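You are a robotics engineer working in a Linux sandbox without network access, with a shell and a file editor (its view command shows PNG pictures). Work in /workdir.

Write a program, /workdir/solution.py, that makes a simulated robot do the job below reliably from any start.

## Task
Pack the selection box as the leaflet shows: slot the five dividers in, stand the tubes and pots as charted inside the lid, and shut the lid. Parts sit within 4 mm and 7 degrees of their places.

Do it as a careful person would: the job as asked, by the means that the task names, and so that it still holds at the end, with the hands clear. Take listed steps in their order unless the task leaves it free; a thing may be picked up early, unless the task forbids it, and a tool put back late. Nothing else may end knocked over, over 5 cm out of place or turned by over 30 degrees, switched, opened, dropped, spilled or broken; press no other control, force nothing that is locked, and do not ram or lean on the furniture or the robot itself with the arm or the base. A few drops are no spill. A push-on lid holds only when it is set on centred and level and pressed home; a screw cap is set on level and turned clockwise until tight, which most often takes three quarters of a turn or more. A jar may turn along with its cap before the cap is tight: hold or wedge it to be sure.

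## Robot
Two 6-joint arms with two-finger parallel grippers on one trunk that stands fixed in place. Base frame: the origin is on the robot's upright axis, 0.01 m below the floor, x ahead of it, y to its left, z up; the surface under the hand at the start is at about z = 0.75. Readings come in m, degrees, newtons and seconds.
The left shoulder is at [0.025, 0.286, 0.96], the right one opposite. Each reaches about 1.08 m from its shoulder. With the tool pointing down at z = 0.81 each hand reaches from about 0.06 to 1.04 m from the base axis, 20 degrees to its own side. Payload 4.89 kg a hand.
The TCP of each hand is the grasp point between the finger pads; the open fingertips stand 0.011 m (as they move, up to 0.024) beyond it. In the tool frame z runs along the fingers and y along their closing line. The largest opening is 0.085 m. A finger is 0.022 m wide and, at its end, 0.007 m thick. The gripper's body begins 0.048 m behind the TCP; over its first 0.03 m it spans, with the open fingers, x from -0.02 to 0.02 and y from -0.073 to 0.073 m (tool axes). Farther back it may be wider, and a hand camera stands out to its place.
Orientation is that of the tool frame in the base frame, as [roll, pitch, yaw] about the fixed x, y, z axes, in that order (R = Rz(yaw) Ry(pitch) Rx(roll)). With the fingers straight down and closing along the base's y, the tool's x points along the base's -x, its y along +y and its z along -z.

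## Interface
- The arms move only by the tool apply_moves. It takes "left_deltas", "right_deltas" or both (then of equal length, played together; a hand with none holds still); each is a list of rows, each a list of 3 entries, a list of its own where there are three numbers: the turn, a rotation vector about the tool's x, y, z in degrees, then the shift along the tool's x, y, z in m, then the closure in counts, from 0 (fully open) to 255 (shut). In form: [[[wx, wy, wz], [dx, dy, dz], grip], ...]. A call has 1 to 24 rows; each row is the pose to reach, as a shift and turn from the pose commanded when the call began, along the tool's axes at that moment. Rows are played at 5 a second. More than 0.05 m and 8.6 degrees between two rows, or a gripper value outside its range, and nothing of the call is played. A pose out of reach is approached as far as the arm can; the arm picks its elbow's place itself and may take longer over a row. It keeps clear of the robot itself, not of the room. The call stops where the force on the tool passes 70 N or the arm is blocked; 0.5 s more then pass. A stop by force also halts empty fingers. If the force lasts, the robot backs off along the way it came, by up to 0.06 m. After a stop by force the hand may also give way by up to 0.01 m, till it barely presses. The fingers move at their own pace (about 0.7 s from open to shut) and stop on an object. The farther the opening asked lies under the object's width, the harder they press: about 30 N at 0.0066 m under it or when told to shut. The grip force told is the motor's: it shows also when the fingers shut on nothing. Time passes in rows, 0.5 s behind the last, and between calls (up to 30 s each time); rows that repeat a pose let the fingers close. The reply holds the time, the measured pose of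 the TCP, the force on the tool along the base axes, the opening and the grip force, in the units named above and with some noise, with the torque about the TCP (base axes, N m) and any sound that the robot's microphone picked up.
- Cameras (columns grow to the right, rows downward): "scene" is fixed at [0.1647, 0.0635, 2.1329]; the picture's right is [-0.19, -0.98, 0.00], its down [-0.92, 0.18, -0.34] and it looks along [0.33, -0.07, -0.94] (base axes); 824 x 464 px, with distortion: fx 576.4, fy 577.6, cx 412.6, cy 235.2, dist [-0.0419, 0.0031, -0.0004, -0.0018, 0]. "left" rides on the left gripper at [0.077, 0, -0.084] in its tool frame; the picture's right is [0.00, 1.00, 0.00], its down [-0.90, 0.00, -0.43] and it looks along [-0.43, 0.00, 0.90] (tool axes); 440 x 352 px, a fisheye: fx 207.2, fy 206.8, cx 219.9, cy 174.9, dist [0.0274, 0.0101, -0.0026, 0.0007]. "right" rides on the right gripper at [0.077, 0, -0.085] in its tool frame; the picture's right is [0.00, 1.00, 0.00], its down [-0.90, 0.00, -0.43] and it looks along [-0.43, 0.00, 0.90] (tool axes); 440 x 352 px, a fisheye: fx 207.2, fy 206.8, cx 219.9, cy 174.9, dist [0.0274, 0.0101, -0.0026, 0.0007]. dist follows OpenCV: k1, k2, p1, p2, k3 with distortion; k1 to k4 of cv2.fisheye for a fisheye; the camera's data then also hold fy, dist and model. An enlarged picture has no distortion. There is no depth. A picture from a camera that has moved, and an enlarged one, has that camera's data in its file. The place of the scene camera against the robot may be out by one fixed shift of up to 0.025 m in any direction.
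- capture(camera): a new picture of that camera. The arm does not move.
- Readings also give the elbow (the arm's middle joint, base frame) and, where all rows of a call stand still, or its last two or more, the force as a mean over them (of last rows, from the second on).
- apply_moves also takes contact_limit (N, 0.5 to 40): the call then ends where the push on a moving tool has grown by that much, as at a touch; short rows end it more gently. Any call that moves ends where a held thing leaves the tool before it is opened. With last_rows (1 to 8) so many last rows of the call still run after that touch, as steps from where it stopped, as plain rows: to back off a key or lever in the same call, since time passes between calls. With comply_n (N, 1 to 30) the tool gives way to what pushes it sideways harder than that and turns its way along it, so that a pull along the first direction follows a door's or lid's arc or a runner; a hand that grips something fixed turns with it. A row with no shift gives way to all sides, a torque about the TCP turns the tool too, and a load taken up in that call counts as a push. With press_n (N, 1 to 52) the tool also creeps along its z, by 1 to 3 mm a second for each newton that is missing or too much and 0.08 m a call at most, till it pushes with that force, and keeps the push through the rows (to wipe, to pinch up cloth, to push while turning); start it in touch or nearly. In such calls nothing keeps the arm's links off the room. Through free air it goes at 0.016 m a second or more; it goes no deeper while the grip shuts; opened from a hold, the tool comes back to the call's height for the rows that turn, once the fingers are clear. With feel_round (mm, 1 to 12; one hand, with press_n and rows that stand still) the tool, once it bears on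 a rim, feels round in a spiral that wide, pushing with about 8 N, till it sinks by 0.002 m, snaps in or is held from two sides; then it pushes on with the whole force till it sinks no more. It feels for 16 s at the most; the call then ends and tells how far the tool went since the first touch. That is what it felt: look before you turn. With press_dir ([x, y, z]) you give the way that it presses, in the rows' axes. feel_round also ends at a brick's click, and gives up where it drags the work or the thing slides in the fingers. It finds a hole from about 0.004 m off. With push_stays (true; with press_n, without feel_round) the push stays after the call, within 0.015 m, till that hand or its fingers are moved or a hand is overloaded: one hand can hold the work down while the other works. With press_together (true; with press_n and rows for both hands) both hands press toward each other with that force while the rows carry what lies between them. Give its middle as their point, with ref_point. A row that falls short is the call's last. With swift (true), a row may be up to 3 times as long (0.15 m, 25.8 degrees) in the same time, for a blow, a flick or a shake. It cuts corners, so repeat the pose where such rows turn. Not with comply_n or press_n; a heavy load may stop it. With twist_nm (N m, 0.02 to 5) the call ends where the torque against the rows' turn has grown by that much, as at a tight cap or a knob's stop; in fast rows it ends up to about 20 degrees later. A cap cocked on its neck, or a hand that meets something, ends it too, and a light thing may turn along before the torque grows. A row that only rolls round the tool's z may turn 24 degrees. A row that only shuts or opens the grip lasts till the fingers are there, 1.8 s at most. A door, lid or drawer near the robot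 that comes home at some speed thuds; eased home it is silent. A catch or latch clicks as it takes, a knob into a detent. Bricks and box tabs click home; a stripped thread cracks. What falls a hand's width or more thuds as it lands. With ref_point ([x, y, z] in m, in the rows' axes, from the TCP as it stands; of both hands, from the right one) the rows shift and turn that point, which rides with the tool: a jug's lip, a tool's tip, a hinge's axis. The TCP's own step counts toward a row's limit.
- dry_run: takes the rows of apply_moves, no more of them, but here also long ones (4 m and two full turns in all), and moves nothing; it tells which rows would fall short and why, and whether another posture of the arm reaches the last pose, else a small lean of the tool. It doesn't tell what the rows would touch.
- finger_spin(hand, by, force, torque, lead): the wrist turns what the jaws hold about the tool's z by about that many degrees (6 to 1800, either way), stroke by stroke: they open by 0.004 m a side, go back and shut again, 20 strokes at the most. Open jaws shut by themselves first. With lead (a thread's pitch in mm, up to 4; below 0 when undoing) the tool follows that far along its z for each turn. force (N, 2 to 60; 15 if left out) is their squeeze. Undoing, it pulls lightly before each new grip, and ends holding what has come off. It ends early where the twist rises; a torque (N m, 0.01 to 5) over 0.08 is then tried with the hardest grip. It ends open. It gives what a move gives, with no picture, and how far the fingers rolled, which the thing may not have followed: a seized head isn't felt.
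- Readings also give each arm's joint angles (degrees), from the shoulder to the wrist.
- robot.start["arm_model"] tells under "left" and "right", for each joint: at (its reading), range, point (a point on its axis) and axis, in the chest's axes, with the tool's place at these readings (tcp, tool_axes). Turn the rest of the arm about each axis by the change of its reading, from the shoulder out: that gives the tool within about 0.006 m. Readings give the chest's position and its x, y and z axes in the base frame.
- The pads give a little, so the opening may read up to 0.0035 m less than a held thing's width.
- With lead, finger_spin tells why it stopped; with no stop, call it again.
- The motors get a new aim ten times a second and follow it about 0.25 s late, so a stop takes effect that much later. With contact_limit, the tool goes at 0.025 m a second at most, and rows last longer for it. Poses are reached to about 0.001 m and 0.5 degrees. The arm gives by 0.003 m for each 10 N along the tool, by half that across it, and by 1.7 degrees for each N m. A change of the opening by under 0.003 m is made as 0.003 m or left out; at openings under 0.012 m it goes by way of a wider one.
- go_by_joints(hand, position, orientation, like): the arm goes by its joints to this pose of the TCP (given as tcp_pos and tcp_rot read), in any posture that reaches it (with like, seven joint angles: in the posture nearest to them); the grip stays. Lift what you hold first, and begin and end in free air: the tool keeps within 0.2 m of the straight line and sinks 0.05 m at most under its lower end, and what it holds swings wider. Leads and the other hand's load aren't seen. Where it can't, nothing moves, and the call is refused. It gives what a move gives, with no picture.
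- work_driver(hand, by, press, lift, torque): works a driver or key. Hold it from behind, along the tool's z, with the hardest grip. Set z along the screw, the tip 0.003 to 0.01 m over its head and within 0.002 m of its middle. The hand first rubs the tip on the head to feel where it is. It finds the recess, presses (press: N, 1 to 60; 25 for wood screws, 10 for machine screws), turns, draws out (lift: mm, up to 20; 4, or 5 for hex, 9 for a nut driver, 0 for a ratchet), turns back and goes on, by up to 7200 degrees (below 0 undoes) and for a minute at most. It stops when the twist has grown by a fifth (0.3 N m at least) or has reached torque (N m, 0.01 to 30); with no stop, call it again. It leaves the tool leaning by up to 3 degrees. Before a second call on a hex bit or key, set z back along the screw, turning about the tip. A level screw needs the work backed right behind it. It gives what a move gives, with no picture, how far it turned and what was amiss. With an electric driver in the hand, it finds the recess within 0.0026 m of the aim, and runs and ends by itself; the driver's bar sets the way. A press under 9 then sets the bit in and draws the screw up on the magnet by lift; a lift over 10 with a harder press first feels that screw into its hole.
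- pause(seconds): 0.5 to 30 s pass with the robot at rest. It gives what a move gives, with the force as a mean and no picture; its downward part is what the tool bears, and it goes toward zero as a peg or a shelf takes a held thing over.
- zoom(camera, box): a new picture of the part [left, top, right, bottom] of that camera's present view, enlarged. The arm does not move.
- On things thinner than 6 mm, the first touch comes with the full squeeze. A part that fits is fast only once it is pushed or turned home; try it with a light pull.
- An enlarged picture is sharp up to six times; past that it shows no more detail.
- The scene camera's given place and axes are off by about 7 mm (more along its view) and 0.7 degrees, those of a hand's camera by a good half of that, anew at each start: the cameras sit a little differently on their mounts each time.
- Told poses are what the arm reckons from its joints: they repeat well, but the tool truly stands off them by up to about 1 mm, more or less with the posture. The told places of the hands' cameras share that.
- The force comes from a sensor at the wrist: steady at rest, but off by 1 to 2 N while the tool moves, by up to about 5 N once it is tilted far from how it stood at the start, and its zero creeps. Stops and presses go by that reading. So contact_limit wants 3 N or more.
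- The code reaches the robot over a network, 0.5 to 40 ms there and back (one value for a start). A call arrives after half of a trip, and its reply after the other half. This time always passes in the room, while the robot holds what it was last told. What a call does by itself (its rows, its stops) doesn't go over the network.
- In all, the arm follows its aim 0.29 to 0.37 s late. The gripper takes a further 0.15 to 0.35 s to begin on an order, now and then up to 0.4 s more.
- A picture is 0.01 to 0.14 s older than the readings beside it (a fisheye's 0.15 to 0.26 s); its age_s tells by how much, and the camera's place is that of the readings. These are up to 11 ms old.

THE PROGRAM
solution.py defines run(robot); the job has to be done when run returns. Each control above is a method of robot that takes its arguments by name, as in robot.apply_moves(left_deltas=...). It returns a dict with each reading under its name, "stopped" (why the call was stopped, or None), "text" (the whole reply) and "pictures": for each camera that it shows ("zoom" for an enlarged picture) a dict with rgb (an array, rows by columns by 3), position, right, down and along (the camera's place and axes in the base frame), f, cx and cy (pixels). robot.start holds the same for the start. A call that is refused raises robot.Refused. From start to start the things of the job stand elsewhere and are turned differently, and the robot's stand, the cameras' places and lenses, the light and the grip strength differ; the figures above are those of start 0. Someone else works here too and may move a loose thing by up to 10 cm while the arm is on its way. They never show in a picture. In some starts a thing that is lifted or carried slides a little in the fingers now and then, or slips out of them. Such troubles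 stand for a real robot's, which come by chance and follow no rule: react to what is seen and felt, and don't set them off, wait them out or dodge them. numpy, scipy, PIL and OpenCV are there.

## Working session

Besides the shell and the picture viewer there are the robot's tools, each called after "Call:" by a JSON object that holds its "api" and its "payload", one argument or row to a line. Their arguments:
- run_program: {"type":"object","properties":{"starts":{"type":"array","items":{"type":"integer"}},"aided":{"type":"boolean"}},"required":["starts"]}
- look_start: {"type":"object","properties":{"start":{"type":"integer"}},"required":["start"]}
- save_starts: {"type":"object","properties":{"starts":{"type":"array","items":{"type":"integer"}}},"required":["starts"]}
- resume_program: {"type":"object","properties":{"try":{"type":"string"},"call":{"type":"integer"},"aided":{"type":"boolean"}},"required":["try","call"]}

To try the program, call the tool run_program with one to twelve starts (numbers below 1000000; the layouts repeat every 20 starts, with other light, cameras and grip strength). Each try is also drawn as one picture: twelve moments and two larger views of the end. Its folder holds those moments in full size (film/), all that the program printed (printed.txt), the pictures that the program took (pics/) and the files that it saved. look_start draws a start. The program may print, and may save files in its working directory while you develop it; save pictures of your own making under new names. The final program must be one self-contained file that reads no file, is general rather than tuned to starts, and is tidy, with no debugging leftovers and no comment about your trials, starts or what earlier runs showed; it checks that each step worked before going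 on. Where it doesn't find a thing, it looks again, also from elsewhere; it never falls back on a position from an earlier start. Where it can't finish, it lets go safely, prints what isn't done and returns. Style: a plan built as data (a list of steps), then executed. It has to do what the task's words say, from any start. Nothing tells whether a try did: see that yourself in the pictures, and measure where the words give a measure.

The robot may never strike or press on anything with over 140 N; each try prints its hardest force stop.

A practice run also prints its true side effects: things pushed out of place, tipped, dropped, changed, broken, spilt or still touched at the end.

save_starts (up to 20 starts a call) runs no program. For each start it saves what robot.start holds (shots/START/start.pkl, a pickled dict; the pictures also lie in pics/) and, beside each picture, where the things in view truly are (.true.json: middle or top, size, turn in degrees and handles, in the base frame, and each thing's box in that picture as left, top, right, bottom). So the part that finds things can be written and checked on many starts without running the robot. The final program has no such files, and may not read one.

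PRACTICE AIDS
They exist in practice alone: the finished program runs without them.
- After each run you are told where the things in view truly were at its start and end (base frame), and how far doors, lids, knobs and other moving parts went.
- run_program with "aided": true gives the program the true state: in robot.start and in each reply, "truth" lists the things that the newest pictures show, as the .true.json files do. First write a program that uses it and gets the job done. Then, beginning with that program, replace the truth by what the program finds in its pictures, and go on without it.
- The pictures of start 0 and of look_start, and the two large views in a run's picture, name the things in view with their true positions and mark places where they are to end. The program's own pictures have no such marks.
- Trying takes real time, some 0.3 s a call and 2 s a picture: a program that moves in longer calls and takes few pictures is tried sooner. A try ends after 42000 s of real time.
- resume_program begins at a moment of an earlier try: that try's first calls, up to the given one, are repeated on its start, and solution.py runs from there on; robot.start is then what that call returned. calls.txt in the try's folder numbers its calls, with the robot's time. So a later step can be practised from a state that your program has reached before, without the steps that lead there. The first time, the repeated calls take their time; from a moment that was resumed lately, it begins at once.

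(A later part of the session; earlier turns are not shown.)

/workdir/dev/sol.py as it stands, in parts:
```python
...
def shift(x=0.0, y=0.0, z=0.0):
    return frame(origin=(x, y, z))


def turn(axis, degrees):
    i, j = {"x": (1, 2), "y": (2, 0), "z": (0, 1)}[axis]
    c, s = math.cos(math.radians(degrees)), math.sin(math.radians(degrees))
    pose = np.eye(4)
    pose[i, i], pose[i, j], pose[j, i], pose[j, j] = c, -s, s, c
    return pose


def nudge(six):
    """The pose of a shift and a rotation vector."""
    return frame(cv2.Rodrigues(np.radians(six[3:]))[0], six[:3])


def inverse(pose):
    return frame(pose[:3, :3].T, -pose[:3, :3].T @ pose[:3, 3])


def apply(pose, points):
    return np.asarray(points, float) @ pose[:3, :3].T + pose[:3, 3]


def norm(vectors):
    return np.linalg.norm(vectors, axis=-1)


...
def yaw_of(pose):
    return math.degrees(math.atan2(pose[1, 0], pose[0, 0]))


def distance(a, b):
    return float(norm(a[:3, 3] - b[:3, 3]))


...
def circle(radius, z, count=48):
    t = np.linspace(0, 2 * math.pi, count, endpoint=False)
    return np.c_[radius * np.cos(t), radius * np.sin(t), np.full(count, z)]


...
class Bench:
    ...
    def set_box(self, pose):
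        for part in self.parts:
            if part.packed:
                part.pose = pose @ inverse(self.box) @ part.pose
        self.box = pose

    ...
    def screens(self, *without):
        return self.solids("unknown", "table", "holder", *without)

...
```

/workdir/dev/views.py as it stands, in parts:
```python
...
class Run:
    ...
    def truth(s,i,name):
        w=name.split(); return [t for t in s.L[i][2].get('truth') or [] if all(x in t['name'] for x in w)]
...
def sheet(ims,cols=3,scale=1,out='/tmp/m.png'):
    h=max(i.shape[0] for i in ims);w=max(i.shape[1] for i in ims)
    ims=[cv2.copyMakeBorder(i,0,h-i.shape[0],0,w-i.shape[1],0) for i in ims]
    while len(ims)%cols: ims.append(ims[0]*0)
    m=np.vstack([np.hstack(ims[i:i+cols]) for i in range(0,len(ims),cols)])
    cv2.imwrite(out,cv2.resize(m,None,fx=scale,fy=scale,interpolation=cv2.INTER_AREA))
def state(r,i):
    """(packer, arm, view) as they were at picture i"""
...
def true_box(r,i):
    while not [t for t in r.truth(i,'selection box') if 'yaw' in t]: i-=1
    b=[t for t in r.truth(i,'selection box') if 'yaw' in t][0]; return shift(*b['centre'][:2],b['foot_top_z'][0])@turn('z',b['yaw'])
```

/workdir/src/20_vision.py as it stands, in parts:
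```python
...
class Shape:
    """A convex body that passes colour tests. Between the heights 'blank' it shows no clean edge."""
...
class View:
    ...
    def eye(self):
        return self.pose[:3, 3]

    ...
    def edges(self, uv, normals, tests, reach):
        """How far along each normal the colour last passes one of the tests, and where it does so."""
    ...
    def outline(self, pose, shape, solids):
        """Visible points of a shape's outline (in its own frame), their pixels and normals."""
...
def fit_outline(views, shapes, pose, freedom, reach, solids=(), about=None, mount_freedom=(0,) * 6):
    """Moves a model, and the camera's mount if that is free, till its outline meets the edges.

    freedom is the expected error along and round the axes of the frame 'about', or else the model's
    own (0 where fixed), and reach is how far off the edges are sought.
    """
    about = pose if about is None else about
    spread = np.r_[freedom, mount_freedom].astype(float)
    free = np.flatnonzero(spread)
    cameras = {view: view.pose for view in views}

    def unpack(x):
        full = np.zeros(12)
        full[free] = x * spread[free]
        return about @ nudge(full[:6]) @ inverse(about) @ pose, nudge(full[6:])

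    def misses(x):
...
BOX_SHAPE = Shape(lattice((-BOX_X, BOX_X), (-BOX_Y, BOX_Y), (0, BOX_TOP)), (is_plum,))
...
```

```bash
cd /workdir && cat dev/views.py dev/replay.py dev/rec.py dev/ed.py build.sh; cat dev/e5.py; ls; ls runs 2>/dev/null | tail -20
```

```text
import sys,pickle,glob,re; sys.path[:0]=['dev','.']
from sol import *
import sol
class Run:
    def __init__(s,d):
        s.d=d; s.L=pickle.load(open(d+'/rec.pkl','rb')); s.log=open(d+'/log.txt').read().split('\n')
        fs=sorted([f for f in glob.glob(d+'/pics/*.png') if '/000_' not in f],key=lambda f:int(f.split('/')[-1].split('_')[0]))
        s.idx=[i for i,(n,k,r) in enumerate(s.L) if i and r.get('pictures')]
        s.file=dict(zip(s.idx,fs)); s.mount={}
        for l in s.log:
            m=re.match(r'\[(\d+)\] mount \[(.*?)\] \[(.*?)\]',l)
            if m: s.mount[s.L[int(m[1])][1]['camera']]=nudge(np.r_[np.fromstring(m[2],sep=' ')/1e3,np.fromstring(m[3],sep=' ')])
        class R: start=s.L[0][2]
        s.robot=R(); s.arms={n:Arm(R(),n) for n in('left','right')}
        for n,m in s.mount.items(): s.arms[n].mount=m
    def arm(s,i):
        a=s.arms[s.L[i][1]['camera']]; j=i
        while 'left_tcp_pos' not in s.L[j][2]: j-=1
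        a.reading=s.L[j][2]; a.aim=a.pose; return a
    def view(s,i):
        a=s.arm(i); p=dict(list(s.L[i][2]['pictures'].values())[0]); p['rgb']=cv2.imread(s.file[i])[...,::-1]
        return View(p,a.gains,a.mount,moved_balls(a.pose,a.body(min(a.width,.085))[:-1]))
    def truth(s,i,name):
        w=name.split(); return [t for t in s.L[i][2].get('truth') or [] if all(x in t['name'] for x in w)]
    def lines(s,pat):
        return [(int(l[1:l.index(']')]),l) for l in s.log if l.startswith('[') and re.search(pat,l)]
def draw(v,items=(),text=''):
    im=np.ascontiguousarray(np.clip(v.rgb,0,255).astype(np.uint8)[...,::-1])
    for pose,parts,col in items:
        for part in parts:
            for u in v.outline(pose,part,[])[1]: cv2.circle(im,tuple(int(round(x)) for x in u),0,col,-1)
    cv2.putText(im,text,(3,14),0,.5,(0,255,255),1); return im
def sheet(ims,cols=3,scale=1,out='/tmp/m.png'):
    h=max(i.shape[0] for i in ims);w=max(i.shape[1] for i in ims)
    ims=[cv2.copyMakeBorder(i,0,h-i.shape[0],0,w-i.shape[1],0) for i in ims]
    while len(ims)%cols: ims.append(ims[0]*0)
    m=np.vstack([np.hstack(ims[i:i+cols]) for i in range(0,len(ims),cols)])
    cv2.imwrite(out,cv2.resize(m,None,fx=scale,fy=scale,interpolation=cv2.INTER_AREA))
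def state(r,i):
    """(packer, arm, view) as they were at picture i"""
    if not hasattr(r,'snap'): r.snap=pickle.load(open(r.d+'/snap.pkl','rb')); r.packer=Packer(r.robot)
    g=r.snap[i]; p=r.packer; p.box,p.holder,p.leaflet,p.table=g['box'],g['holder'],g['leaflet'],g['table']
    for x,a,b,c in zip(p.parts,g['poses'],g['packed'],g['places']): x.pose,x.packed,x.place=a,b,c
    for a in p.arms: a.load=None; a.reading=r.L[i-1][2]; a.aim=a.pose
    a=p.arms[g['arm']=='right']; a.gains,a.mount=g['gains'],g['mount']
    if g['grasp']: a.load=p.parts[g['load']]; a.grasp=Grasp(**g['grasp'])
    pic=dict(list(r.L[i][2]['pictures'].values())[0]); pic['rgb']=cv2.imread(r.file[i])[...,::-1]
    return p,a,View(pic,a.gains,a.mount,g['screen'])
def true_box(r,i):
    while not [t for t in r.truth(i,'selection box') if 'yaw' in t]: i-=1
    b=[t for t in r.truth(i,'selection box') if 'yaw' in t][0]; return shift(*b['centre'][:2],b['foot_top_z'][0])@turn('z',b['yaw'])
"""replay(dir, upto, code=None): reruns a try offline on its recorded replies; returns (module, packer) when call upto+1 is asked for."""
import sys,pickle,glob,types,cv2,numpy as np
class Stop(BaseException): pass
class Refused(Exception): pass
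def replay(d,upto,code=None,show=10**9):
    L=pickle.load(open(d+'/rec.pkl','rb'))
    fs=sorted([f for f in glob.glob(d+'/pics/*.png') if '/000_' not in f],key=lambda f:int(f.split('/')[-1].split('_')[0]))
    file=dict(zip([i for i,(n,k,r) in enumerate(L) if i and r.get('pictures')],fs))
    src=open(code or d+'/solution.py').read().split('\nimport pickle as _pickle')[0]
    m=types.ModuleType('rs'); sys.modules['rs']=m; exec(compile(src,code or d+'/solution.py','exec'),m.__dict__)
    class Rb:
        start=L[0][2]; i=0
        def __getattr__(s,name):
            def call(**kw):
                if s.i>=upto: raise Stop
                s.i+=1; n,k,r=L[s.i]
                if n!=name: print('DIVERGED at',s.i,n,name); raise Stop
                if r.get('refused'): raise Refused(r['refused'])
                for p in r.get('pictures',{}).values(): p['rgb']=cv2.imread(file[s.i])[...,::-1]
                return r
            return call
    Rb.Refused=Refused; rb=Rb(); P=[]
    def dbg(*a):
        if rb.i>=show:
            with np.printoptions(precision=4,suppress=True,linewidth=200): print('[%d]'%rb.i,*[("%.4g"%x) if isinstance(x,float) else x for x in a])
    m.dbg=dbg; m.true_off=lambda *a:None
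    mk=m.make_plan; m.make_plan=lambda p:(P.append(p),mk(p))[1]
    try: m.run(rb)
    except Stop: pass
    return m,P[0]


import pickle as _pickle, traceback as _tb, time as _time
class _Rec:
    def __init__(s, robot):
        s._r = robot; s.start = robot.start; s.Refused = robot.Refused; s.log = [('start', {}, robot.start)]
    def __getattr__(s, name):
        f = getattr(s._r, name)
        def call(**kw):
            r = f(**kw)
            q = dict(r); q['pictures'] = {c: {k: v for k, v in p.items() if k != 'rgb'} for c, p in r.get('pictures', {}).items()}
            s.log.append((name, kw, q))
            extra = {k: v for k, v in r.items() if 'sound' in k or 'heard' in k}
            if r.get('stopped') or extra: dbg('   !', name, (r.get('stopped') or '')[:90], extra)
            return r
        return call
_LOG = []
_REC = [None]
def dbg(*a):
    with np.printoptions(precision=4, suppress=True, linewidth=200):
        _LOG.append('[%d] ' % (len(_REC[0].log) - 1) + ' '.join(('%.4g' % x) if isinstance(x, float) else str(x) for x in a))
_run = run
def run(robot):
    rec = _REC[0] = _Rec(robot); t = _time.process_time()
    try:
        _run(rec)
    except Exception:
        print(_tb.format_exc()[-900:]); dbg(_tb.format_exc())
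    finally:
        dbg('cpu', _time.process_time() - t)
        _pickle.dump(rec.log, open('rec.pkl', 'wb')); _pickle.dump(_SNAP, open('snap.pkl', 'wb')); open('log.txt', 'w').write('\n'.join(_LOG) + '\n')
def true_off(part, pose):
    w = part.name.split()
    T = [t for t in (_REC[0].log[-1][2].get('truth') or []) if w[0] in t['name'] and w[1] in t['name']]
    if not T: return None
    off = [(apply(inverse(pose), t['centre']) - (0, 0, part.height / 2)) * 1e3 for t in T]
    k = int(np.argmin([norm(o) for o in off]))
    return '%s tilt %s' % (np.round(off[k], 1), T[k].get('tilt'))
_pi = Survey.pose_in
def _pose_in(s, views, part, near):
    n = len(_REC[0].log) - 1
    _pickle.dump(dict(views=[{k: (np.clip(x, 0, 255).astype(np.uint8) if k == 'rgb' else x) for k, x in v.__dict__.items() if k != 'smooth'} for v in views], part=s.parts.index(part), near=near, box=s.box, holder=s.holder, leaflet=s.leaflet, table=s.table, poses=[p.pose for p in s.parts], truth=[r[2].get('truth') for r in _REC[0].log[-12:] if r[2].get('pictures')]), open('locate%d.pkl' % n, 'wb'))
    return _pi(s, views, part, near)
Survey.pose_in = _pose_in
import sys as _sys
_SNAP = {}; _pic = Arm.picture; _PK = []; _in = Packer.__init__
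def _init(s, r): _in(s, r); _PK.append(s)
Packer.__init__ = _init
def _picture(s, *a, **k):
    v = _pic(s, *a, **k); p = _PK[0]
    _SNAP[len(_REC[0].log) - 1] = dict(arm=s.name, gains=s.gains, mount=s.mount, screen=v.screen, box=p.box, holder=p.holder, leaflet=p.leaflet, table=p.table, poses=[x.pose for x in p.parts], packed=[x.packed for x in p.parts], places=[x.place for x in p.parts], load=s.load and p.parts.index(s.load), grasp=s.load and dict(s.grasp.__dict__), pose=s.pose, caller=[_sys._getframe(j).f_code.co_name for j in (1, 2)])
    return v
Arm.picture = _picture
def sub(p,old,new,upto=None):
    p='/workdir/src/'+p+'.py'; s=open(p).read()
    assert s.count(old)==1,(s.count(old),old)
    if upto: i=s.index(old); old=s[i:s.index(upto,i+1)]
    open(p,'w').write(s.replace(old,new))
G,V,A,P,B,S,K='10_geometry 20_vision 30_arm 40_parts 50_bench 60_survey 70_pack'.split()
#!/bin/bash
cd /workdir
if [ "$1" = final ]; then cat src/*.py | grep -v '^ *dbg(' > solution.py
else cat src/*.py $1 dev/rec.py > solution.py; fi
cat src/*.py > dev/sol.py; echo '
def true_off(*a): return None
def dbg(*a):
    with np.printoptions(precision=4, suppress=True, linewidth=200): print(*[("%.4g" % x) if isinstance(x, float) else x for x in a])' >> dev/sol.py
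python3 -m py_compile solution.py


# dev: drops parts on purpose to exercise the recovery
_take = Packer.take; _seen = set(); _rng = [None]
def _dropping_take(s, part):
    arm = _take(s, part)
    if _rng[0] is None: _rng[0] = np.random.default_rng(int(abs(s.table) * 1e7) % 100000)
    if part not in _seen:
        _seen.add(part)
        if _rng[0].random() < (0.3 if isinstance(part, Divider) else 0.2):
            how = _rng[0].random()
            if how < 0.4:
                way = s.best_way_down(arm, [s.box @ part.place])
                if way:
                    goal = way[0].high(s.box @ part.place); k = _rng[0].uniform(0.3, 1.0)
                    mid = arm.between(arm.aim, goal, [k])[0]
                    for h in (0.11, 0.15, 0.2, 0.25):
                        q = s.raised(arm, mid, h, False)
                        if s.clearance(arm, [q], arm.body(), s.solids())[0] > 0.015: break
                    s.travel(arm, q)
            else:
                arm.move(shift(*_rng[0].normal(size=2) * 0.004) @ arm.aim @ turn('y', _rng[0].normal() * 8))
            dbg('DROP', part.name, how, arm.pose[:3, 3])
            pose = arm.load_pose; arm.load = None; arm.grip(arm.width + 0.006); part.lose(pose); s.arms[0].settle()
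            raise Trouble('dropped on purpose: ' + part.name)
    return arm
Packer.take = _dropping_take
__pycache__
build.sh
dev
last.sh
mont.py
ms.py
pics
runs
shots
solution.py
src
start0
tr.py
truth.py
010_start6
010_start7
010_start8
010_start9
011_start102
011_start103
011_start105
011_start107
011_start111
011_start113
011_start114
011_start118
012_start105
012_start111
012_start113
012_start115
012_start116
012_start117
012_start118
012_start119
```

```bash
cd /workdir && cat > /tmp/o.py <<'E'
import pickle,numpy as np
for d in ['012_start113','012_start117','012_start115']:
    s=pickle.load(open('runs/'+d+'/snap.pkl','rb'))
    print(d,[(i,'%.0e'%abs(g['box'][:3,:3].T@g['box'][:3,:3]-np.eye(3)).max()) for i,g in s.items() if g['box'] is not None][::3])
    print(' mount',[(i,'%.0e'%abs(g['mount'][:3,:3].T@g['mount'][:3,:3]-np.eye(3)).max()) for i,g in s.items()][-1:])
E
python3 /tmp/o.py; cat dev/t9.py; cat dev/ev.py
```

```text
012_start113 [(7, '1e-16'), (16, '4e-16'), (28, '1e-15'), (38, '1e-15'), (50, '4e-15'), (59, '4e-15'), (68, '4e-15'), (79, '1e-14'), (95, '3e-14'), (105, '3e-14'), (121, '1e-13'), (140, '3e-13'), (159, '9e-13'), (175, '8e-12'), (195, '2e-11'), (211, '2e-10'), (226, '7e-10'), (240, '6e-09'), (256, '2e-08'), (269, '2e-07'), (285, '5e-07'), (294, '1e-06'), (309, '4e-06'), (321, '4e-05'), (338, '1e-04'), (350, '1e-03'), (369, '3e-03'), (381, '3e-02'), (397, '3e-02'), (408, '9e-16'), (422, '9e-16'), (433, '1e-16'), (445, '1e-16'), (456, '4e-16'), (468, '9e-18'), (479, '4e-16'), (490, '2e-16')]
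 mount [(500, '2e-16')]
012_start117 [(7, '1e-17'), (17, '2e-16'), (28, '7e-16'), (37, '7e-16'), (46, '2e-15'), (56, '2e-15'), (67, '2e-15'), (83, '6e-15'), (97, '5e-14'), (116, '1e-13'), (131, '1e-12'), (146, '4e-12'), (160, '4e-11'), (179, '1e-10'), (191, '1e-09'), (206, '3e-09'), (218, '3e-08'), (234, '8e-08'), (246, '7e-07'), (261, '2e-06'), (272, '2e-05'), (292, '6e-05'), (305, '5e-04'), (320, '2e-03'), (331, '1e-02'), (347, '4e-02'), (359, '1e-01'), (372, '7e-16'), (384, '6e-15'), (392, '1e-09'), (399, '3e-09'), (407, '3e-08')]
 mount [(409, '2e-16')]
012_start115 [(7, '1e-16'), (18, '1e-16'), (30, '3e-16'), (39, '3e-16'), (48, '1e-15'), (58, '1e-15'), (69, '4e-15'), (89, '1e-14'), (104, '1e-13'), (119, '3e-13'), (133, '3e-12'), (153, '8e-12'), (168, '7e-11'), (183, '2e-10'), (196, '2e-09'), (212, '6e-09'), (224, '5e-08'), (239, '2e-07'), (250, '1e-06'), (266, '4e-06'), (278, '4e-05'), (293, '1e-04'), (306, '3e-04'), (321, '1e-03'), (332, '9e-03'), (348, '3e-02'), (361, '3e-02'), (370, '3e-15'), (388, '5e-10')]
 mount [(388, '1e-16')]
from views import *
import os
sol.dbg=lambda *a:None
np.set_printoptions(precision=1,suppress=True,linewidth=200)
rng=np.random.default_rng(1)
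for d in sorted(glob.glob('runs/01[12]*/snap.pkl')):
    r=Run(os.path.dirname(d)); state(r,r.idx[0]); rows=[]
    for i,g in r.snap.items():
        if g['caller'][0]=='put_in' and not ('113' in d and i>388):
            p,a,v=state(r,i); T=true_box(r,i); T[2,3]=p.table
            p.set_box(T@shift(*rng.normal(size=2)*.0012)@turn('z',rng.normal()*.3))
            f=p.fit_box([v],.005); E=inverse(T)@f.pose
            rows.append((i,a.side,*E[:2,3]*1e3,yaw_of(E),f.share,f.count))
    R=np.array(rows); print(d[5:17],len(R),'L',R[R[:,1]>0,2:4].mean(0),R[R[:,1]>0,2:4].std(0),'R',R[R[:,1]<0,2:4].mean(0),R[R[:,1]<0,2:4].std(0),'share %.2f'%R[:,5].min(),R[:,6].min())
    for x in R:
        if abs(x[2:4]).max()>2 or x[5]<.75: print('    ',x[:5],round(x[5],2),x[6])
import sys,pickle,re,numpy as np
for d in sys.argv[1:]:
    L=pickle.load(open(d+'/rec.pkl','rb')); log=open(d+'/log.txt').read().split('\n'); ev=[]; last={}
    for i,(n,k,r) in enumerate(L):
        for t in r.get('truth') or []:
            if t['name'] in('selection box','divider holder') and 'centre' in t:
                c=np.array(t['centre'])
                if t['name'] in last and np.linalg.norm(c-last[t['name']])>.0025: ev.append((i,'%s shifted %s in %s'%(t['name'],((c-last[t['name']])*1e3).round(),n+(' limit' if 'contact_limit' in k else ''))))
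                last[t['name']]=c
    for l in log:
        m=re.match(r'\[(\d+)\] (.*)',l)
        if not m: continue
        i,l=int(m[1]),m[2]; v=[np.fromstring(x,sep=' ') for x in re.findall(r'\[([-\d. e]+)\]',l)]
        hit=re.match('FAIL|MOVED|LOCATE|HANDOVER|ASIDE|DROP|cpu|Trace',l)
        if l.startswith('PLACED'): hit='False' in l or (v and abs(v[0]).max()>2.2)
        if l.startswith('seat'): hit=abs(v[0][2])>4
        if l.startswith('pressed'): hit=abs(float(l.split()[1]))>1.5
        if l.startswith('in_hand'): hit=abs(v[0]).max()>2.5 or abs(v[-1]).max()>2.2
        if l.startswith('gripped True'): hit=True
        if l.startswith('INSPECT'): hit='None' in l or max(eval(l[8:]))>2.2
        if hit: ev.append((i,l[:150]))
    print('==',d)
    for i,l in sorted(ev,key=lambda e:e[0]): print(' ',i,l)
```

```bash
cd /workdir && cat > /tmp/e.py <<'E'
import sys; sys.path.insert(0,'dev'); from ed import *
sub(V,"    about = pose if about is None else about\n","    about = pose if about is None else about\n    model = np.linalg.solve(about, pose)\n")
sub(V,"about @ nudge(full[:6]) @ inverse(about) @ pose,","about @ nudge(full[:6]) @ model,")
E
python3 /tmp/e.py && ./build.sh && sed -i 's/^    for x,a,b,c in zip(p.parts,g\[.poses.\]/    sq=lambda P:None if P is None else frame(Rotation.from_matrix(P[:3,:3]).as_matrix(),P[:3,3]); p.box=sq(p.box); g["poses"]=[sq(x) for x in g["poses"]]\n&/' dev/views.py && time python3 dev/t9.py
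```

```text
011_start107 36 L [0.2 0.4] [0.7 0.5] R [-0.2  0.7] [0.4 0.4] share 0.00 0.0
     [180.    1.    2.5   0.7   0. ] 1.0 55.0
     [269.    1.   -0.   -1.5  -0.1] 0.0 0.0
     [288.   -1.   -1.3   0.2  -0.1] 0.0 0.0
     [368.    1.   -0.    0.5   0.1] 0.0 0.0
     [425.   -1.   -0.2   1.3   0.1] 0.69 22.0
011_start114 32 L [-0.2 -0.7] [0.6 0.5] R [-0.   0.4] [1.1 1.1] share 0.00 0.0
     [252.    1.   -1.1  -0.5   0.5] 0.0 0.0
     [273.   -1.   -0.    1.1  -0.1] 0.0 0.0
     [291.   -1.    0.8   2.4   0.1] 0.0 0.0
     [309.   -1.    0.1  -0.    0.1] 0.0 0.0
     [346.   -1.    3.4   1.1  -0.3] 0.0 0.0
     [373.   -1.    0.4  -0.6   0.4] 0.67 14.0
     [382.   -1.   -1.9   1.3   0.1] 0.0 0.0
012_start105 31 L [0.2 0.3] [0.4 0.3] R [0.2 0.4] [0.4 0.2] share 0.88 63.0
012_start111 20 L [0.5 0.2] [0.2 0.2] R [0.4 0.5] [0.1 0.3] share 0.83 61.0
012_start113 28 L [nan nan] [nan nan] R [ 0.1 -0.2] [0.9 0.8] share 0.73 40.0
     [77.  -1.   2.3 -0.8 -0.5] 0.81 88.0
     [111.   -1.   -2.3   0.4  -0.9] 0.81 88.0
     [121.   -1.   -2.6   0.6  -0.1] 0.73 61.0
012_start115 31 L [0.3 0.2] [0.8 0.4] R [-0.7  1.8] [0.3 0.6] share 0.77 30.0
     [76.   1.   2.4 -0.4  0.1] 0.82 93.0
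     [212.   -1.   -0.4   2.3  -0.1] 0.77 43.0
     [230.   -1.   -1.5   2.4  -0.3] 0.97 37.0
     [239.   -1.   -1.3   2.4  -0.3] 1.0 46.0
     [248.   -1.   -1.2   2.8  -0.3] 0.89 33.0
     [257.   -1.   -1.1   2.6  -0.2] 1.0 43.0
     [377.   -1.   -0.4   2.   -0.1] 0.87 46.0
012_start116 30 L [ 0.2 -0.2] [0.7 0.5] R [1.5 0.3] [0.2 0.4] share 0.78 20.0
012_start117 32 L [-0.6 -0.4] [0.3 0.4] R [0.4 0.2] [0.7 0.3] share 0.80 54.0/workdir/dev/t9.py:14: RuntimeWarning: Mean of empty slice.
  R=np.array(rows); print(d[5:17],len(R),'L',R[R[:,1]>0,2:4].mean(0),R[R[:,1]>0,2:4].std(0),'R',R[R[:,1]<0,2:4].mean(0),R[R[:,1]<0,2:4].std(0),'share %.2f'%R[:,5].min(),R[:,6].min())
numpy/_core/_methods.py:136: RuntimeWarning: invalid value encountered in divide
  ret = um.true_divide(
numpy/_core/_methods.py:222: RuntimeWarning: Degrees of freedom <= 0 for slice
  ret = _var(a, axis=axis, dtype=dtype, out=out, ddof=ddof,
numpy/_core/_methods.py:180: RuntimeWarning: invalid value encountered in divide
  arrmean = um.true_divide(arrmean, div, out=arrmean,
numpy/_core/_methods.py:211: RuntimeWarning: invalid value encountered in divide
  ret = um.true_divide(

real	0m8.904s
user	0m8.646s
sys	0m0.287s
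```

```bash
cd /workdir && cat > dev/t7.py <<'E'
from views import *
sol.dbg=lambda *a:None
ims=[]
for d,i in (('012_start113',77),('012_start113',111),('012_start113',121),('012_start115',76),('012_start115',212),('012_start115',248)):
    r=Run('runs/'+d); p,a,v=state(r,i); T=true_box(r,i); T[2,3]=p.table; p.set_box(T)
    im=np.ascontiguousarray(np.clip(v.rgb,0,255).astype(np.uint8)[...,::-1])
    pts,uv,n=v.outline(T,BOX_SHAPE,p.screens("box",*p.dividers))
    off,ok=v.edges(uv,n,BOX_SHAPE.tests,12)
    for u,m,o,k in zip(uv,n,off,ok):
        cv2.circle(im,tuple(np.round(u).astype(int)),1,(0,255,0),-1)
        if k: cv2.circle(im,tuple(np.round(u+o*m).astype(int)),1,(0,0,255),-1)
    cv2.putText(im,'%s %d'%(d[-3:],i),(3,14),0,.5,(0,255,255),1); ims.append(im)
sheet(ims,3,.9)
E
python3 dev/t7.py
```

```text
(no output)
```

View /tmp/m.png

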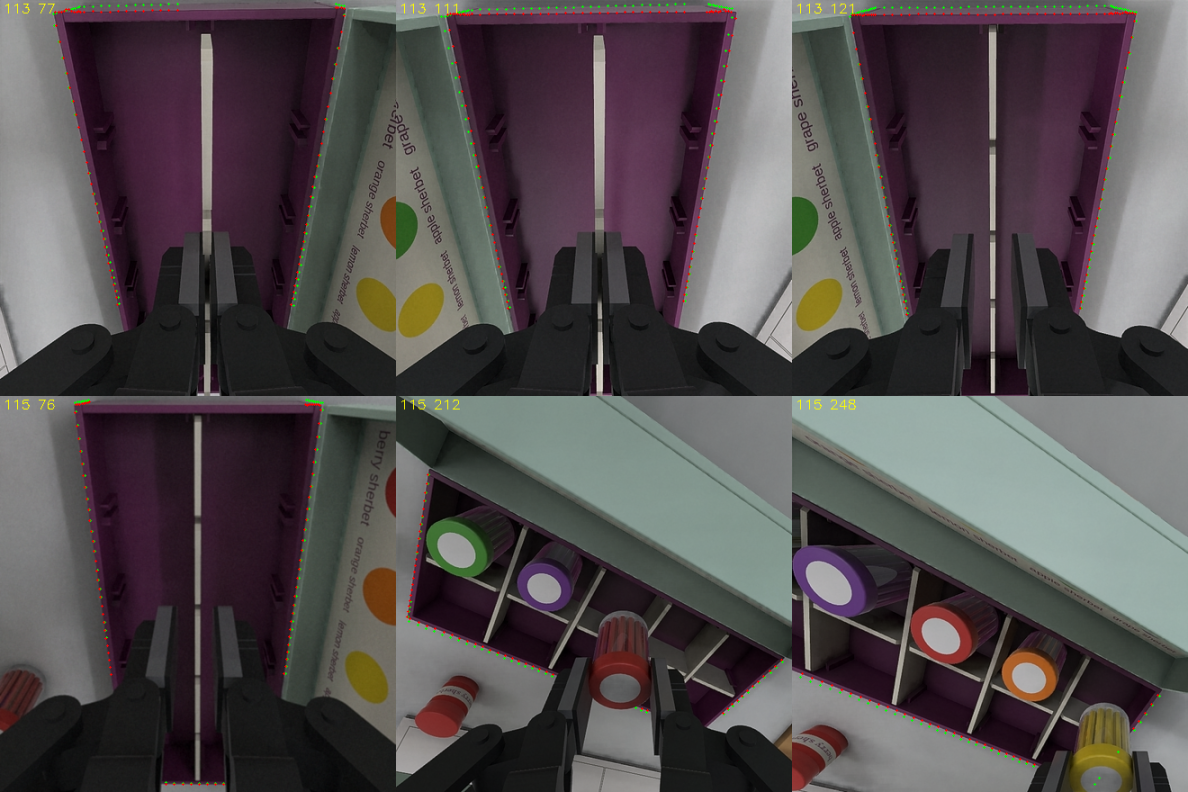

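```bash
cd /workdir && for d in 012_start115 012_start116 012_start117 012_start105; do echo == $d; grep -E "mount|in_hand|PLACED" runs/$d/log.txt | cut -c1-170 | grep -v divider | head -24; done
```

```text
== 012_start115
[24] mount [ 6.6731  0.5357 -2.2   ] [ 0.2262 -0.0011 -0.0575] box [ 0.7722 -0.0935  0.7339] 81.74
[42] mount [-0.1802 -5.6365 -3.4736] [ 0.1356  0.1657 -0.2879] box [ 0.7727 -0.0933  0.7344] 81.95
[176] in_hand green tube [-0.1864  0.0009  0.1269] 0.3467 1 203 was [-0.3  0.1  0.1] tilt 0 TRUE [-0.2  0.2 -0.1] tilt 0
[183] PLACED green tube [ 1.  -0.5  0.6] tilt 0 True
[196] in_hand purple tube [ 0.8728 -0.414  -0.9446] 0.2268 0.9952 207 was [0.9 0.3 0.4] tilt 0 TRUE [-0.   0.8  1.3] tilt 0
[203] PLACED purple tube [-0.6  0.1  0.6] tilt 0 True
[214] in_hand red tube [ 0.8169 -0.3095 -1.135 ] 0.3797 1 202 was [ 1.6 -0.4 -0. ] tilt 0 TRUE [ 0.6 -0.   1.1] tilt 0
[221] PLACED red tube [ 0.8 -0.1  0.6] tilt 0 True
[232] in_hand orange tube [ 0.4846 -0.402  -0.461 ] 0.3104 1 203 was [ 0.6 -0.3  0.6] tilt 0 TRUE [0.  0.2 1. ] tilt 0
[239] PLACED orange tube [0.3 0.1 0.6] tilt 0 True
[250] in_hand yellow tube [ 0.1864 -0.5538 -0.6709] 0.4048 1 204 was [ 0.9 -0.5  1. ] tilt 0 TRUE [0.5 0.1 1.6] tilt 0
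[257] PLACED yellow tube [ 0.  -1.5  0.6] tilt 0 True
[268] in_hand red pot [-0.1609 -0.2509  0.4456] 1.737 0.9785 91 was [ 0.8 -0.  -0.1] tilt 0 TRUE [ 1.6  0.3 -0.6] tilt 0
[275] PLACED red pot [-0.3 -2.4  0.1] tilt 0 True
[286] in_hand orange pot [-0.0526 -0.3111  0.641 ] 1.213 0.9787 92 was [1.2 0.3 0.2] tilt 0 TRUE [ 1.7  0.6 -0.5] tilt 0
[293] PLACED orange pot [-0.5 -1.   0.1] tilt 0 True
[314] in_hand yellow pot [ 0.1644 -0.0213  0.6075] 1.573 0.9574 90 was [ 1.4 -0.5  0.3] tilt 0 TRUE [ 1.8 -0.4 -0.4] tilt 0
[321] PLACED yellow pot [ 1.1 -0.9  0.1] tilt 0 True
[332] in_hand green pot [-0.198  -0.3122 -0.0212] 0.9939 0.9684 92 was [ 1.3 -0.2  0.8] tilt 0 TRUE [1.9 0.1 0.7] tilt 0
[339] PLACED green pot [ 2.4 -2.   0.1] tilt 0 True
[370] in_hand purple pot [ 1.0132 -0.419  -0.4836] 0.11 0.9011 82 was [1.3 0.4 0.4] tilt 0 TRUE [0.3 0.8 0.9] tilt 0
[377] PLACED purple pot [0.7 0.3 0.1] tilt 0 True
== 012_start116
[24] mount [ 1.2165 -3.1959  2.5674] [-0.1844  0.1426 -0.2175] box [0.707  0.0424 0.7364] 97.88
[41] mount [-3.0344 -4.7802 -6.2523] [-0.2128  0.2794  0.0031] box [0.7079 0.0414 0.7367] 97.67
[178] in_hand green tube [0.0814 0.2254 0.3576] 0.2567 1 208 was [-0.3  0.4 -0.2] tilt 0 TRUE [-0.5  0.2 -0.6] tilt 0
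[185] PLACED green tube [0.6 0.1 0.3] tilt 0 True
[206] in_hand purple tube [-0.2165  0.2579 -0.0601] 0.2158 1 204 was [-1.2 -0.3  0.2] tilt 0 TRUE [-1.1 -0.5  0.2] tilt 0
[213] PLACED purple tube [-0.9  0.7  0.3] tilt 0 True
[227] in_hand red tube [-0.0924 -0.1088 -0.4294] 0.2266 1 203 was [-0.6 -1.2 -0.3] tilt 0 TRUE [-0.5 -1.2  0.1] tilt 0
[234] PLACED red tube [-1.3  0.6  0.3] tilt 0 True
[245] in_hand orange tube [-0.1513 -0.2781 -0.4196] 0.1378 1 202 was [-0.1 -2.1  0.3] tilt 0 TRUE [-0.  -1.9  0.7] tilt 0
[252] PLACED orange tube [-1.3 -0.2  0.3] tilt 0 True
[263] in_hand yellow tube [-0.0124 -0.2481 -0.3332] 0.1607 1 201 was [ 0.2 -1.4 -0.5] tilt 0 TRUE [ 0.2 -1.2 -0.2] tilt 0
[270] PLACED yellow tube [-0.8 -0.2  0.3] tilt 0 True
[281] in_hand red pot [0.0885 0.1968 0.5317] 1.821 0.9783 90 was [ 0.9 -1.4  0.2] tilt 0 TRUE [ 1.4 -1.6 -0.4] tilt 0
[288] PLACED red pot [-1.  -1.2 -0.2] tilt 0 True
[299] in_hand orange pot [-0.0406  0.029   0.1129] 0.7375 0.9891 91 was [-0.  -1.   0.4] tilt 0 TRUE [ 0.3 -1.   0.3] tilt 0
[306] PLACED orange pot [-0.4 -1.4 -0.2] tilt 0 True
[317] in_hand yellow pot [-0.3752 -0.0412  0.6679] 1.447 0.9892 92 was [ 1.7 -1.3  0.4] tilt 0 TRUE [ 2.6 -1.4 -0.4] tilt 0
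[324] PLACED yellow pot [-2.6 -2.1 -0.2] tilt 0 True
[335] in_hand green pot [-0.1846 -0.0928  0.3941] 1.246 0.9894 93 was [ 2.2 -0.7 -0.5] tilt 0 TRUE [ 2.8 -0.6 -1. ] tilt 0
[362] in_hand purple pot [ 0.3932 -0.1721  0.5096] 1.525 0.9891 91 was [ 0.5 -1.9 -0.4] tilt 0 TRUE [ 0.7 -1.7 -0.9] tilt 0
[369] PLACED purple pot [-0.5 -1.5 -0.2] tilt 0 True
== 012_start117
[23] mount [ 1.6178 -1.8823 -1.2311] [ 0.0356 -0.2382  0.0056] box [0.6258 0.0734 0.7402] -78.81
[40] mount [-1.7237  1.5699 -3.5023] [ 0.5893 -0.3517 -0.1757] box [0.6245 0.074  0.7409] -78.58
[181] in_hand green tube [ 0.8122  0.2721 -0.7959] 0.2439 0.9952 207 was [ 1.  -0.3 -1.2] tilt 0 TRUE [ 0.1 -0.7 -0.4] tilt 0
[188] PLACED green tube [ 0.8  0.4 -0.9] tilt 0 True
[199] in_hand purple tube [ 0.3915  0.5469 -0.7719] 0.306 1 212 was [ 0.9 -0.  -1.3] tilt 0 TRUE [ 0.4 -0.6 -0.5] tilt 0
[206] PLACED purple tube [-0.1  1.1 -0.9] tilt 0 True
[218] in_hand red tube [ 0.2563  0.4382 -1.1694] 0.1866 1 205 was [ 0.1  0.5 -0.3] tilt 0 TRUE [-0.2  0.   0.9] tilt 0
[225] PLACED red tube [ 1.  -0.8 -0.9] tilt 0 True
[236] in_hand orange tube [ 0.6483  0.7477 -1.2109] 0.08366 0.9951 205 was [ 0.9  0.7 -1.1] tilt 0 TRUE [0.3 0.  0.1] tilt 0
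[243] PLACED orange tube [-0.6 -1.  -0.9] tilt 0 True
[254] in_hand yellow tube [ 0.9024  1.0904 -1.0137] 0.08937 0.9773 215 was [ 1.  -0.1 -0.6] tilt 0 TRUE [ 0.1 -1.2  0.4] tilt 0
[261] PLACED yellow tube [-0.3  0.8 -0.9] tilt 0 True
[272] in_hand red pot [-0.1051  0.5035  0.1338] 1.547 0.9565 88 was [ 1.   0.6 -1.1] tilt 0 TRUE [ 1.6  0.  -1.3] tilt 0
[279] PLACED red pot [-0.7  1.7 -0.4] tilt 0 True
[294] in_hand orange pot [ 2.5631  0.576  -1.4937] 2.125 0.9032 112 was [ 1.5  0.2 -1.2] tilt 0 TRUE [-0.3 -0.4  0.4] tilt 0
[301] PLACED orange pot [-0.5 -0.3 -0.4] tilt 0 True
[313] in_hand yellow pot [ 0.1801  0.9253 -0.1264] 0.2905 0.8469 83 was [ 1.1 -0.7 -0.5] tilt 0 TRUE [ 0.9 -1.5 -0.3] tilt 0
[320] PLACED yellow pot [ 0.5  1.7 -0.4] tilt 0 True
[331] in_hand green pot [0.0237 0.0295 0.5167] 0.9732 0.9167 88 was [ 1.5 -0.2 -0.6] tilt 0 TRUE [ 1.8 -0.4 -1.1] tilt 0
[338] PLACED green pot [-0.5  2.2 -0.4] tilt 0 True
[349] in_hand purple pot [0.0385 0.0645 0.1837] 0.5817 0.8526 81 was [ 1.4 -0.2 -0.7] tilt 0 TRUE [ 1.6 -0.3 -0.9] tilt 0
[374] in_hand purple pot [ 0.165  -0.0211  0.2886] 0.3696 0.875 84 was [ 1.3 -0.1 -0.6] tilt 0 TRUE [ 1.2 -0.2 -0.9] tilt 0
[381] PLACED purple pot [ 2.3 -0.1 -0.4] tilt 0 True
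== 012_start105
[24] mount [0.6314 1.0914 2.7165] [-0.5903 -0.2924  0.0322] box [0.5887 0.0396 0.7385] -57.14
[42] mount [-2.7401 -1.4291  6.9812] [ 0.1266  0.0666 -0.0935] box [0.5887 0.0397 0.7393] -57.03
[198] in_hand green tube [ 0.4483 -0.2653 -0.6333] 0.3889 1 208 was [ 0.1  0.2 -0.7] tilt 0 TRUE [-0.2  0.3 -0. ] tilt 0
[205] PLACED green tube [-0.5 -0.2 -0.3] tilt 0 True
[217] in_hand purple tube [-0.2912 -0.1458 -0.1991] 0.3111 1 207 was [0.4 0.2 0. ] tilt 0 TRUE [0.6 0.3 0.2] tilt 0
[224] PLACED purple tube [ 0.8  1.  -0.3] tilt 0 True
[235] in_hand red tube [-0.5119  0.0909  0.2247] 0.3856 1 214 was [ 0.4 -0.   0. ] tilt 0 TRUE [ 0.7 -0.2 -0.2] tilt 0
[242] PLACED red tube [-1.   0.4 -0.3] tilt 0 True
[253] in_hand orange tube [-0.037  -0.1326 -0.4276] 0.03056 1 209 was [ 0.3  0.4 -0.9] tilt 0 TRUE [ 0.3  0.5 -0.4] tilt 0
[260] PLACED orange tube [-0.2 -0.9 -0.3] tilt 0 True
[271] in_hand yellow tube [ 0.6528  0.1292 -0.5577] 0.246 1 208 was [ 0.7  0.3 -0.9] tilt 0 TRUE [ 0.1  0.3 -0.3] tilt 0
[278] PLACED yellow tube [-1.3  1.1 -0.3] tilt 0 True
[290] in_hand red pot [-0.0506 -0.2912  0.0744] 1.91 0.9892 92 was [ 1.   0.1 -0.6] tilt 0 TRUE [ 1.8  0.4 -0.7] tilt 0
[297] PLACED red pot [-0.4  1.4 -0.8] tilt 0 True
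[308] in_hand orange pot [-0.2491 -0.194   0.6037] 1.32 0.9574 90 was [ 1.1  0.1 -0.5] tilt 1 TRUE [ 1.8  0.2 -1.1] tilt 1
[315] PLACED orange pot [-1.6  0.5 -0.8] tilt 0 True
[326] in_hand yellow pot [-0.1325 -0.3812  0.408 ] 1.16 0.9263 88 was [ 0.9 -0.3  0. ] tilt 0 TRUE [ 1.4  0.  -0.4] tilt 0
[333] PLACED yellow pot [-0.3  0.3 -0.8] tilt 0 True
[356] in_hand green pot [ 0.6007  0.3478 -1.5669] 0.7531 0.9412 112 was [-0.3  0.1 -0.8] tilt 1 TRUE [-0.6 -0.2  0.8] tilt 1
[363] PLACED green pot [-0.4 -1.3 -0.8] tilt 0 True
[375] in_hand purple pot [ 0.1696 -0.3971 -0.3913] 0.3329 0.9348 86 was [ 0.8 -0.3 -1. ] tilt 0 TRUE [ 0.8  0.1 -0.6] tilt 0
[382] PLACED purple pot [ 0.  -0.6 -0.8] tilt 0 True
```

```bash
cd /workdir && cat > dev/t7.py <<'E'
from views import *
sol.dbg=lambda *a:None
ims=[]
for d,i in (('012_start105',290),('012_start105',356),('012_start105',283),('012_start105',271)):
    r=Run('runs/'+d); state(r,r.idx[0]); i=min(r.idx,key=lambda j:abs(j-i)); p,a,v=state(r,i)
    part=a.load or p.sweets['pot','red']; pose=a.load_pose if a.load else part.pose
    f=fit_outline([v],part.shapes,pose,(.002,.002,0,0,0,0),.004)
    im=np.ascontiguousarray(np.clip(v.rgb*1.4,0,255).astype(np.uint8)[...,::-1]); k=1.5; im=cv2.resize(im,None,fx=k,fy=k)
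    for sh in part.shapes:
        pts,uv,n=v.outline(f.pose,sh,[])
        off,ok=v.edges(uv,n,sh.tests,8)
        for u,m,o,kk in zip(uv,n,off,ok):
            cv2.circle(im,tuple(np.round((u+.5)*k-.5).astype(int)),0,(0,255,0),-1)
            if kk: cv2.circle(im,tuple(np.round((u+o*m+.5)*k-.5).astype(int)),0,(255,255,0),-1)
    cv2.putText(im,'%s %d %s'%(d[-3:],i,r.snap[i]['caller']),(3,14),0,.5,(0,255,255),1); ims.append(im)
sheet(ims,2,1)
E
python3 dev/t7.py
```

```text
(no output)
```

View /tmp/m.png

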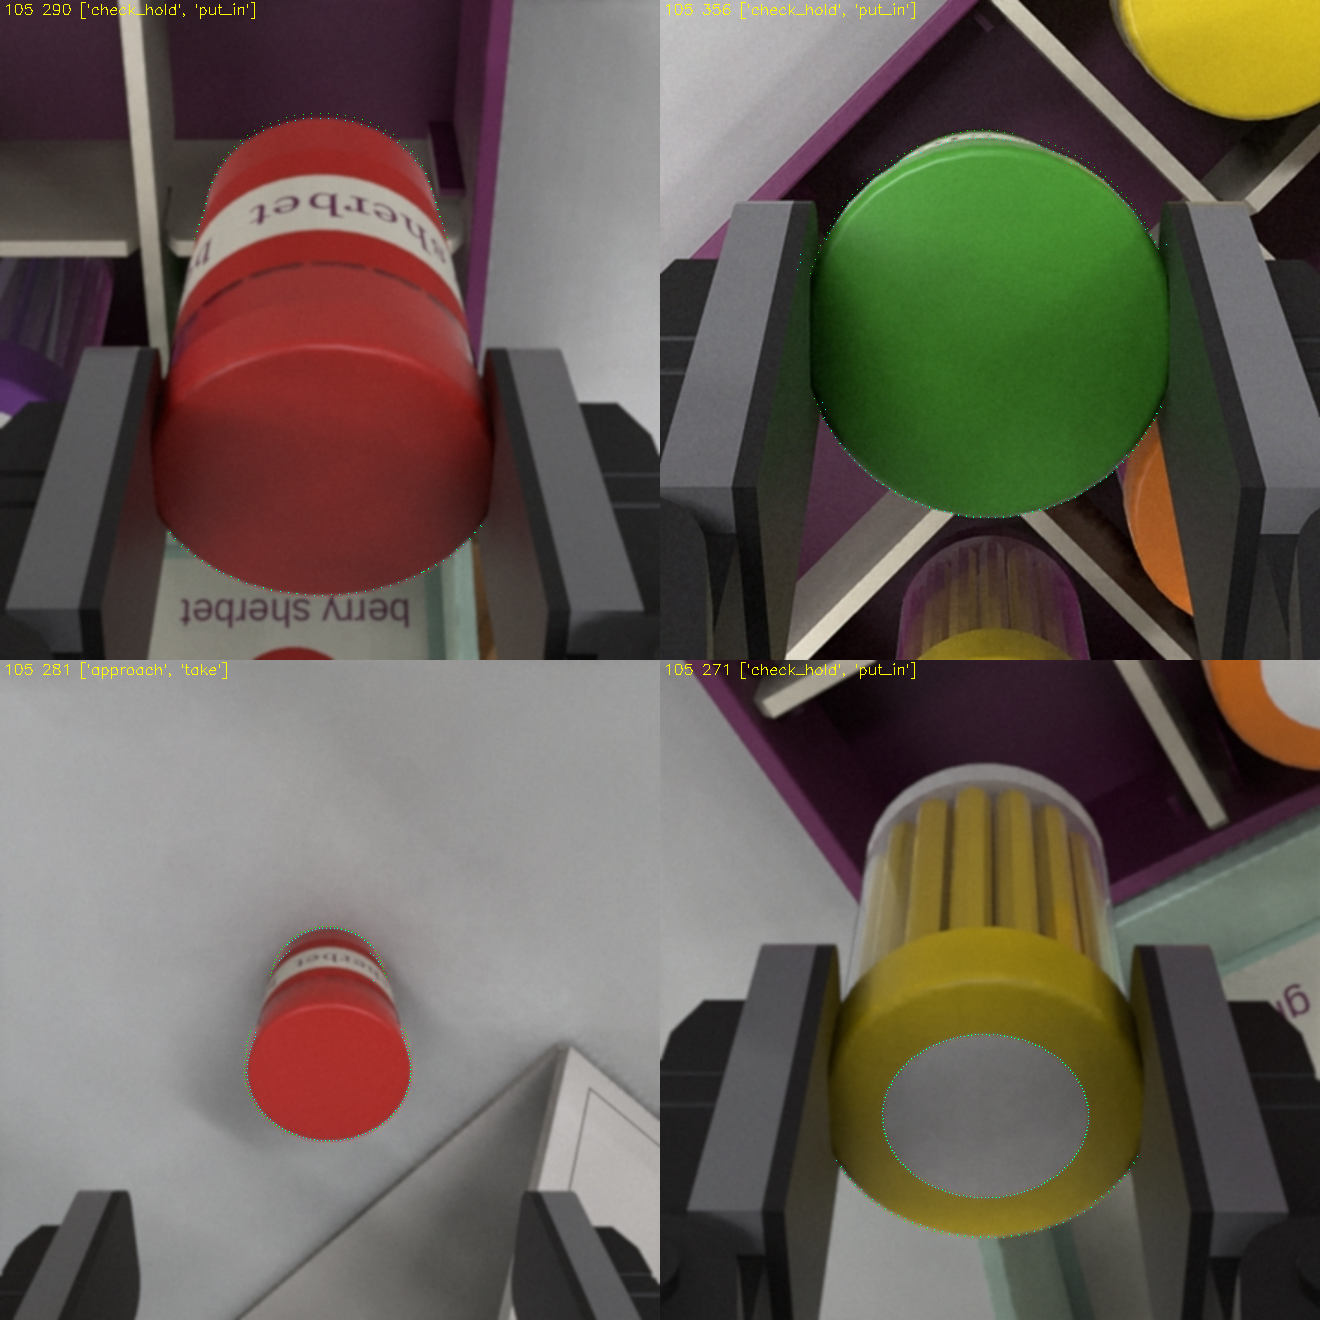

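```bash
cd /workdir && cat > dev/t7.py <<'E'
from views import *
import os
sol.dbg=lambda *a:None
np.set_printoptions(precision=2,suppress=True,linewidth=200)
C=[]
for d in sorted(glob.glob('runs/01[12]*/snap.pkl')):
    r=Run(os.path.dirname(d)); state(r,r.idx[0])
    for i,g in r.snap.items():
        if i>335: continue
        if g['caller'][0]=='check_hold':
            p,a,v=state(r,i)
            if isinstance(a.load,Sweet):
                t=r.truth(i,a.load.name)
                if t: C.append(('hand',a.load.kind,v,a.load_pose,a.pose,a.load.colour_test,np.array(t[0]['centre']),a.load.shapes))
        if g['caller'][0]=='approach':
            p,a,v=state(r,i); s=min([s for s in p.sweets.values() if s.pose is not None],key=lambda s:distance(s.pose,a.pose)); t=r.truth(i,s.name)
            if t and norm((s.pose-a.pose)[:2,3])<.02: C.append(('pick',s.kind,v,shift(*t[0]['centre'][:2],p.table)@turn('z',yaw_of(a.pose)+180),a.pose,s.colour_test,np.array(t[0]['centre']),s.shapes))
def ev(kind,mk):
    H=[];K=[]
    for how,k,v,pose,tool,test,c,sh in C:
        if k!=kind: continue
        sh=mk(test) if mk else sh
        if how=='hand':
            f=fit_outline([v],sh,pose,(0.002, 0.0005, 0.004, 0.3, 4, 0.3),.005,about=tool@shift(z=.015)); E=inverse(pose)@f.pose
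            H.append((*(apply(inverse(f.pose),c)-(0,0,.0215))*1e3,math.degrees(E[0,2]),f.share))
        else:
            f=fit_outline([v],sh,pose,(.004,.004,0,0,0,0),.005); K.append((*apply(inverse(f.pose),c)[:2]*1e3,f.share))
    return 'hand',np.mean(H,0),np.std(H,0)[:4],'pick',np.mean(K,0),np.std(K,0)[:2]
print('tube',*ev('tube',None))
r,h=.0165,.043
cap=[circle(r,h-.0075),circle(r-.0002,h-.0005),circle(r-.0007,h)]
for fr,fz in ((.0133,0),(.013,.001),(.0127,.001),(.013,.0016),(.0127,.0016),(.0127,.002),(.0124,.0012)):
    print(fr,fz,*ev('pot',lambda t:[Shape(np.vstack(cap+[circle(fr,fz)]),(t,),(.011,.035))]))
E
python3 dev/t7.py
```

```text
tube hand [-0.16 -0.07  0.67  0.09  0.98] [0.51 0.57 0.71 0.23] pick [ 0.03 -0.1   0.97] [0.78 0.47]
0.0133 0 hand [ 1.42 -0.42 -0.43 -1.29  0.95] [0.85 0.69 0.54 0.46] pick [ 0.74 -0.26  0.71] [0.64 0.54]
0.013 0.001 hand [ 2.31 -0.44 -1.19 -0.52  0.95] [0.96 0.67 0.62 0.52] pick [ 0.84 -0.25  0.69] [0.69 0.55]
0.0127 0.001 hand [ 2.73 -0.45 -1.57 -0.24  0.95] [1.05 0.66 0.74 0.79] pick [ 0.82 -0.25  0.65] [0.68 0.54]
0.013 0.0016 hand [ 2.32 -0.44 -1.06  0.34  0.95] [0.96 0.67 0.57 0.72] pick [ 0.83 -0.25  0.67] [0.69 0.55]
0.0127 0.0016 hand [ 2.96 -0.45 -1.7   0.25  0.95] [1.1  0.66 0.72 0.77] pick [ 0.81 -0.25  0.63] [0.68 0.55]
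0.0127 0.002 hand [ 3.15 -0.45 -1.83  0.54  0.94] [1.12 0.66 0.75 0.76] pick [ 0.8  -0.25  0.64] [0.67 0.55]
0.0124 0.0012 hand [ 3.01 -0.43 -1.68  0.56  0.92] [1.06 0.67 0.81 0.87] pick [ 0.8  -0.25  0.65] [0.67 0.55]
```

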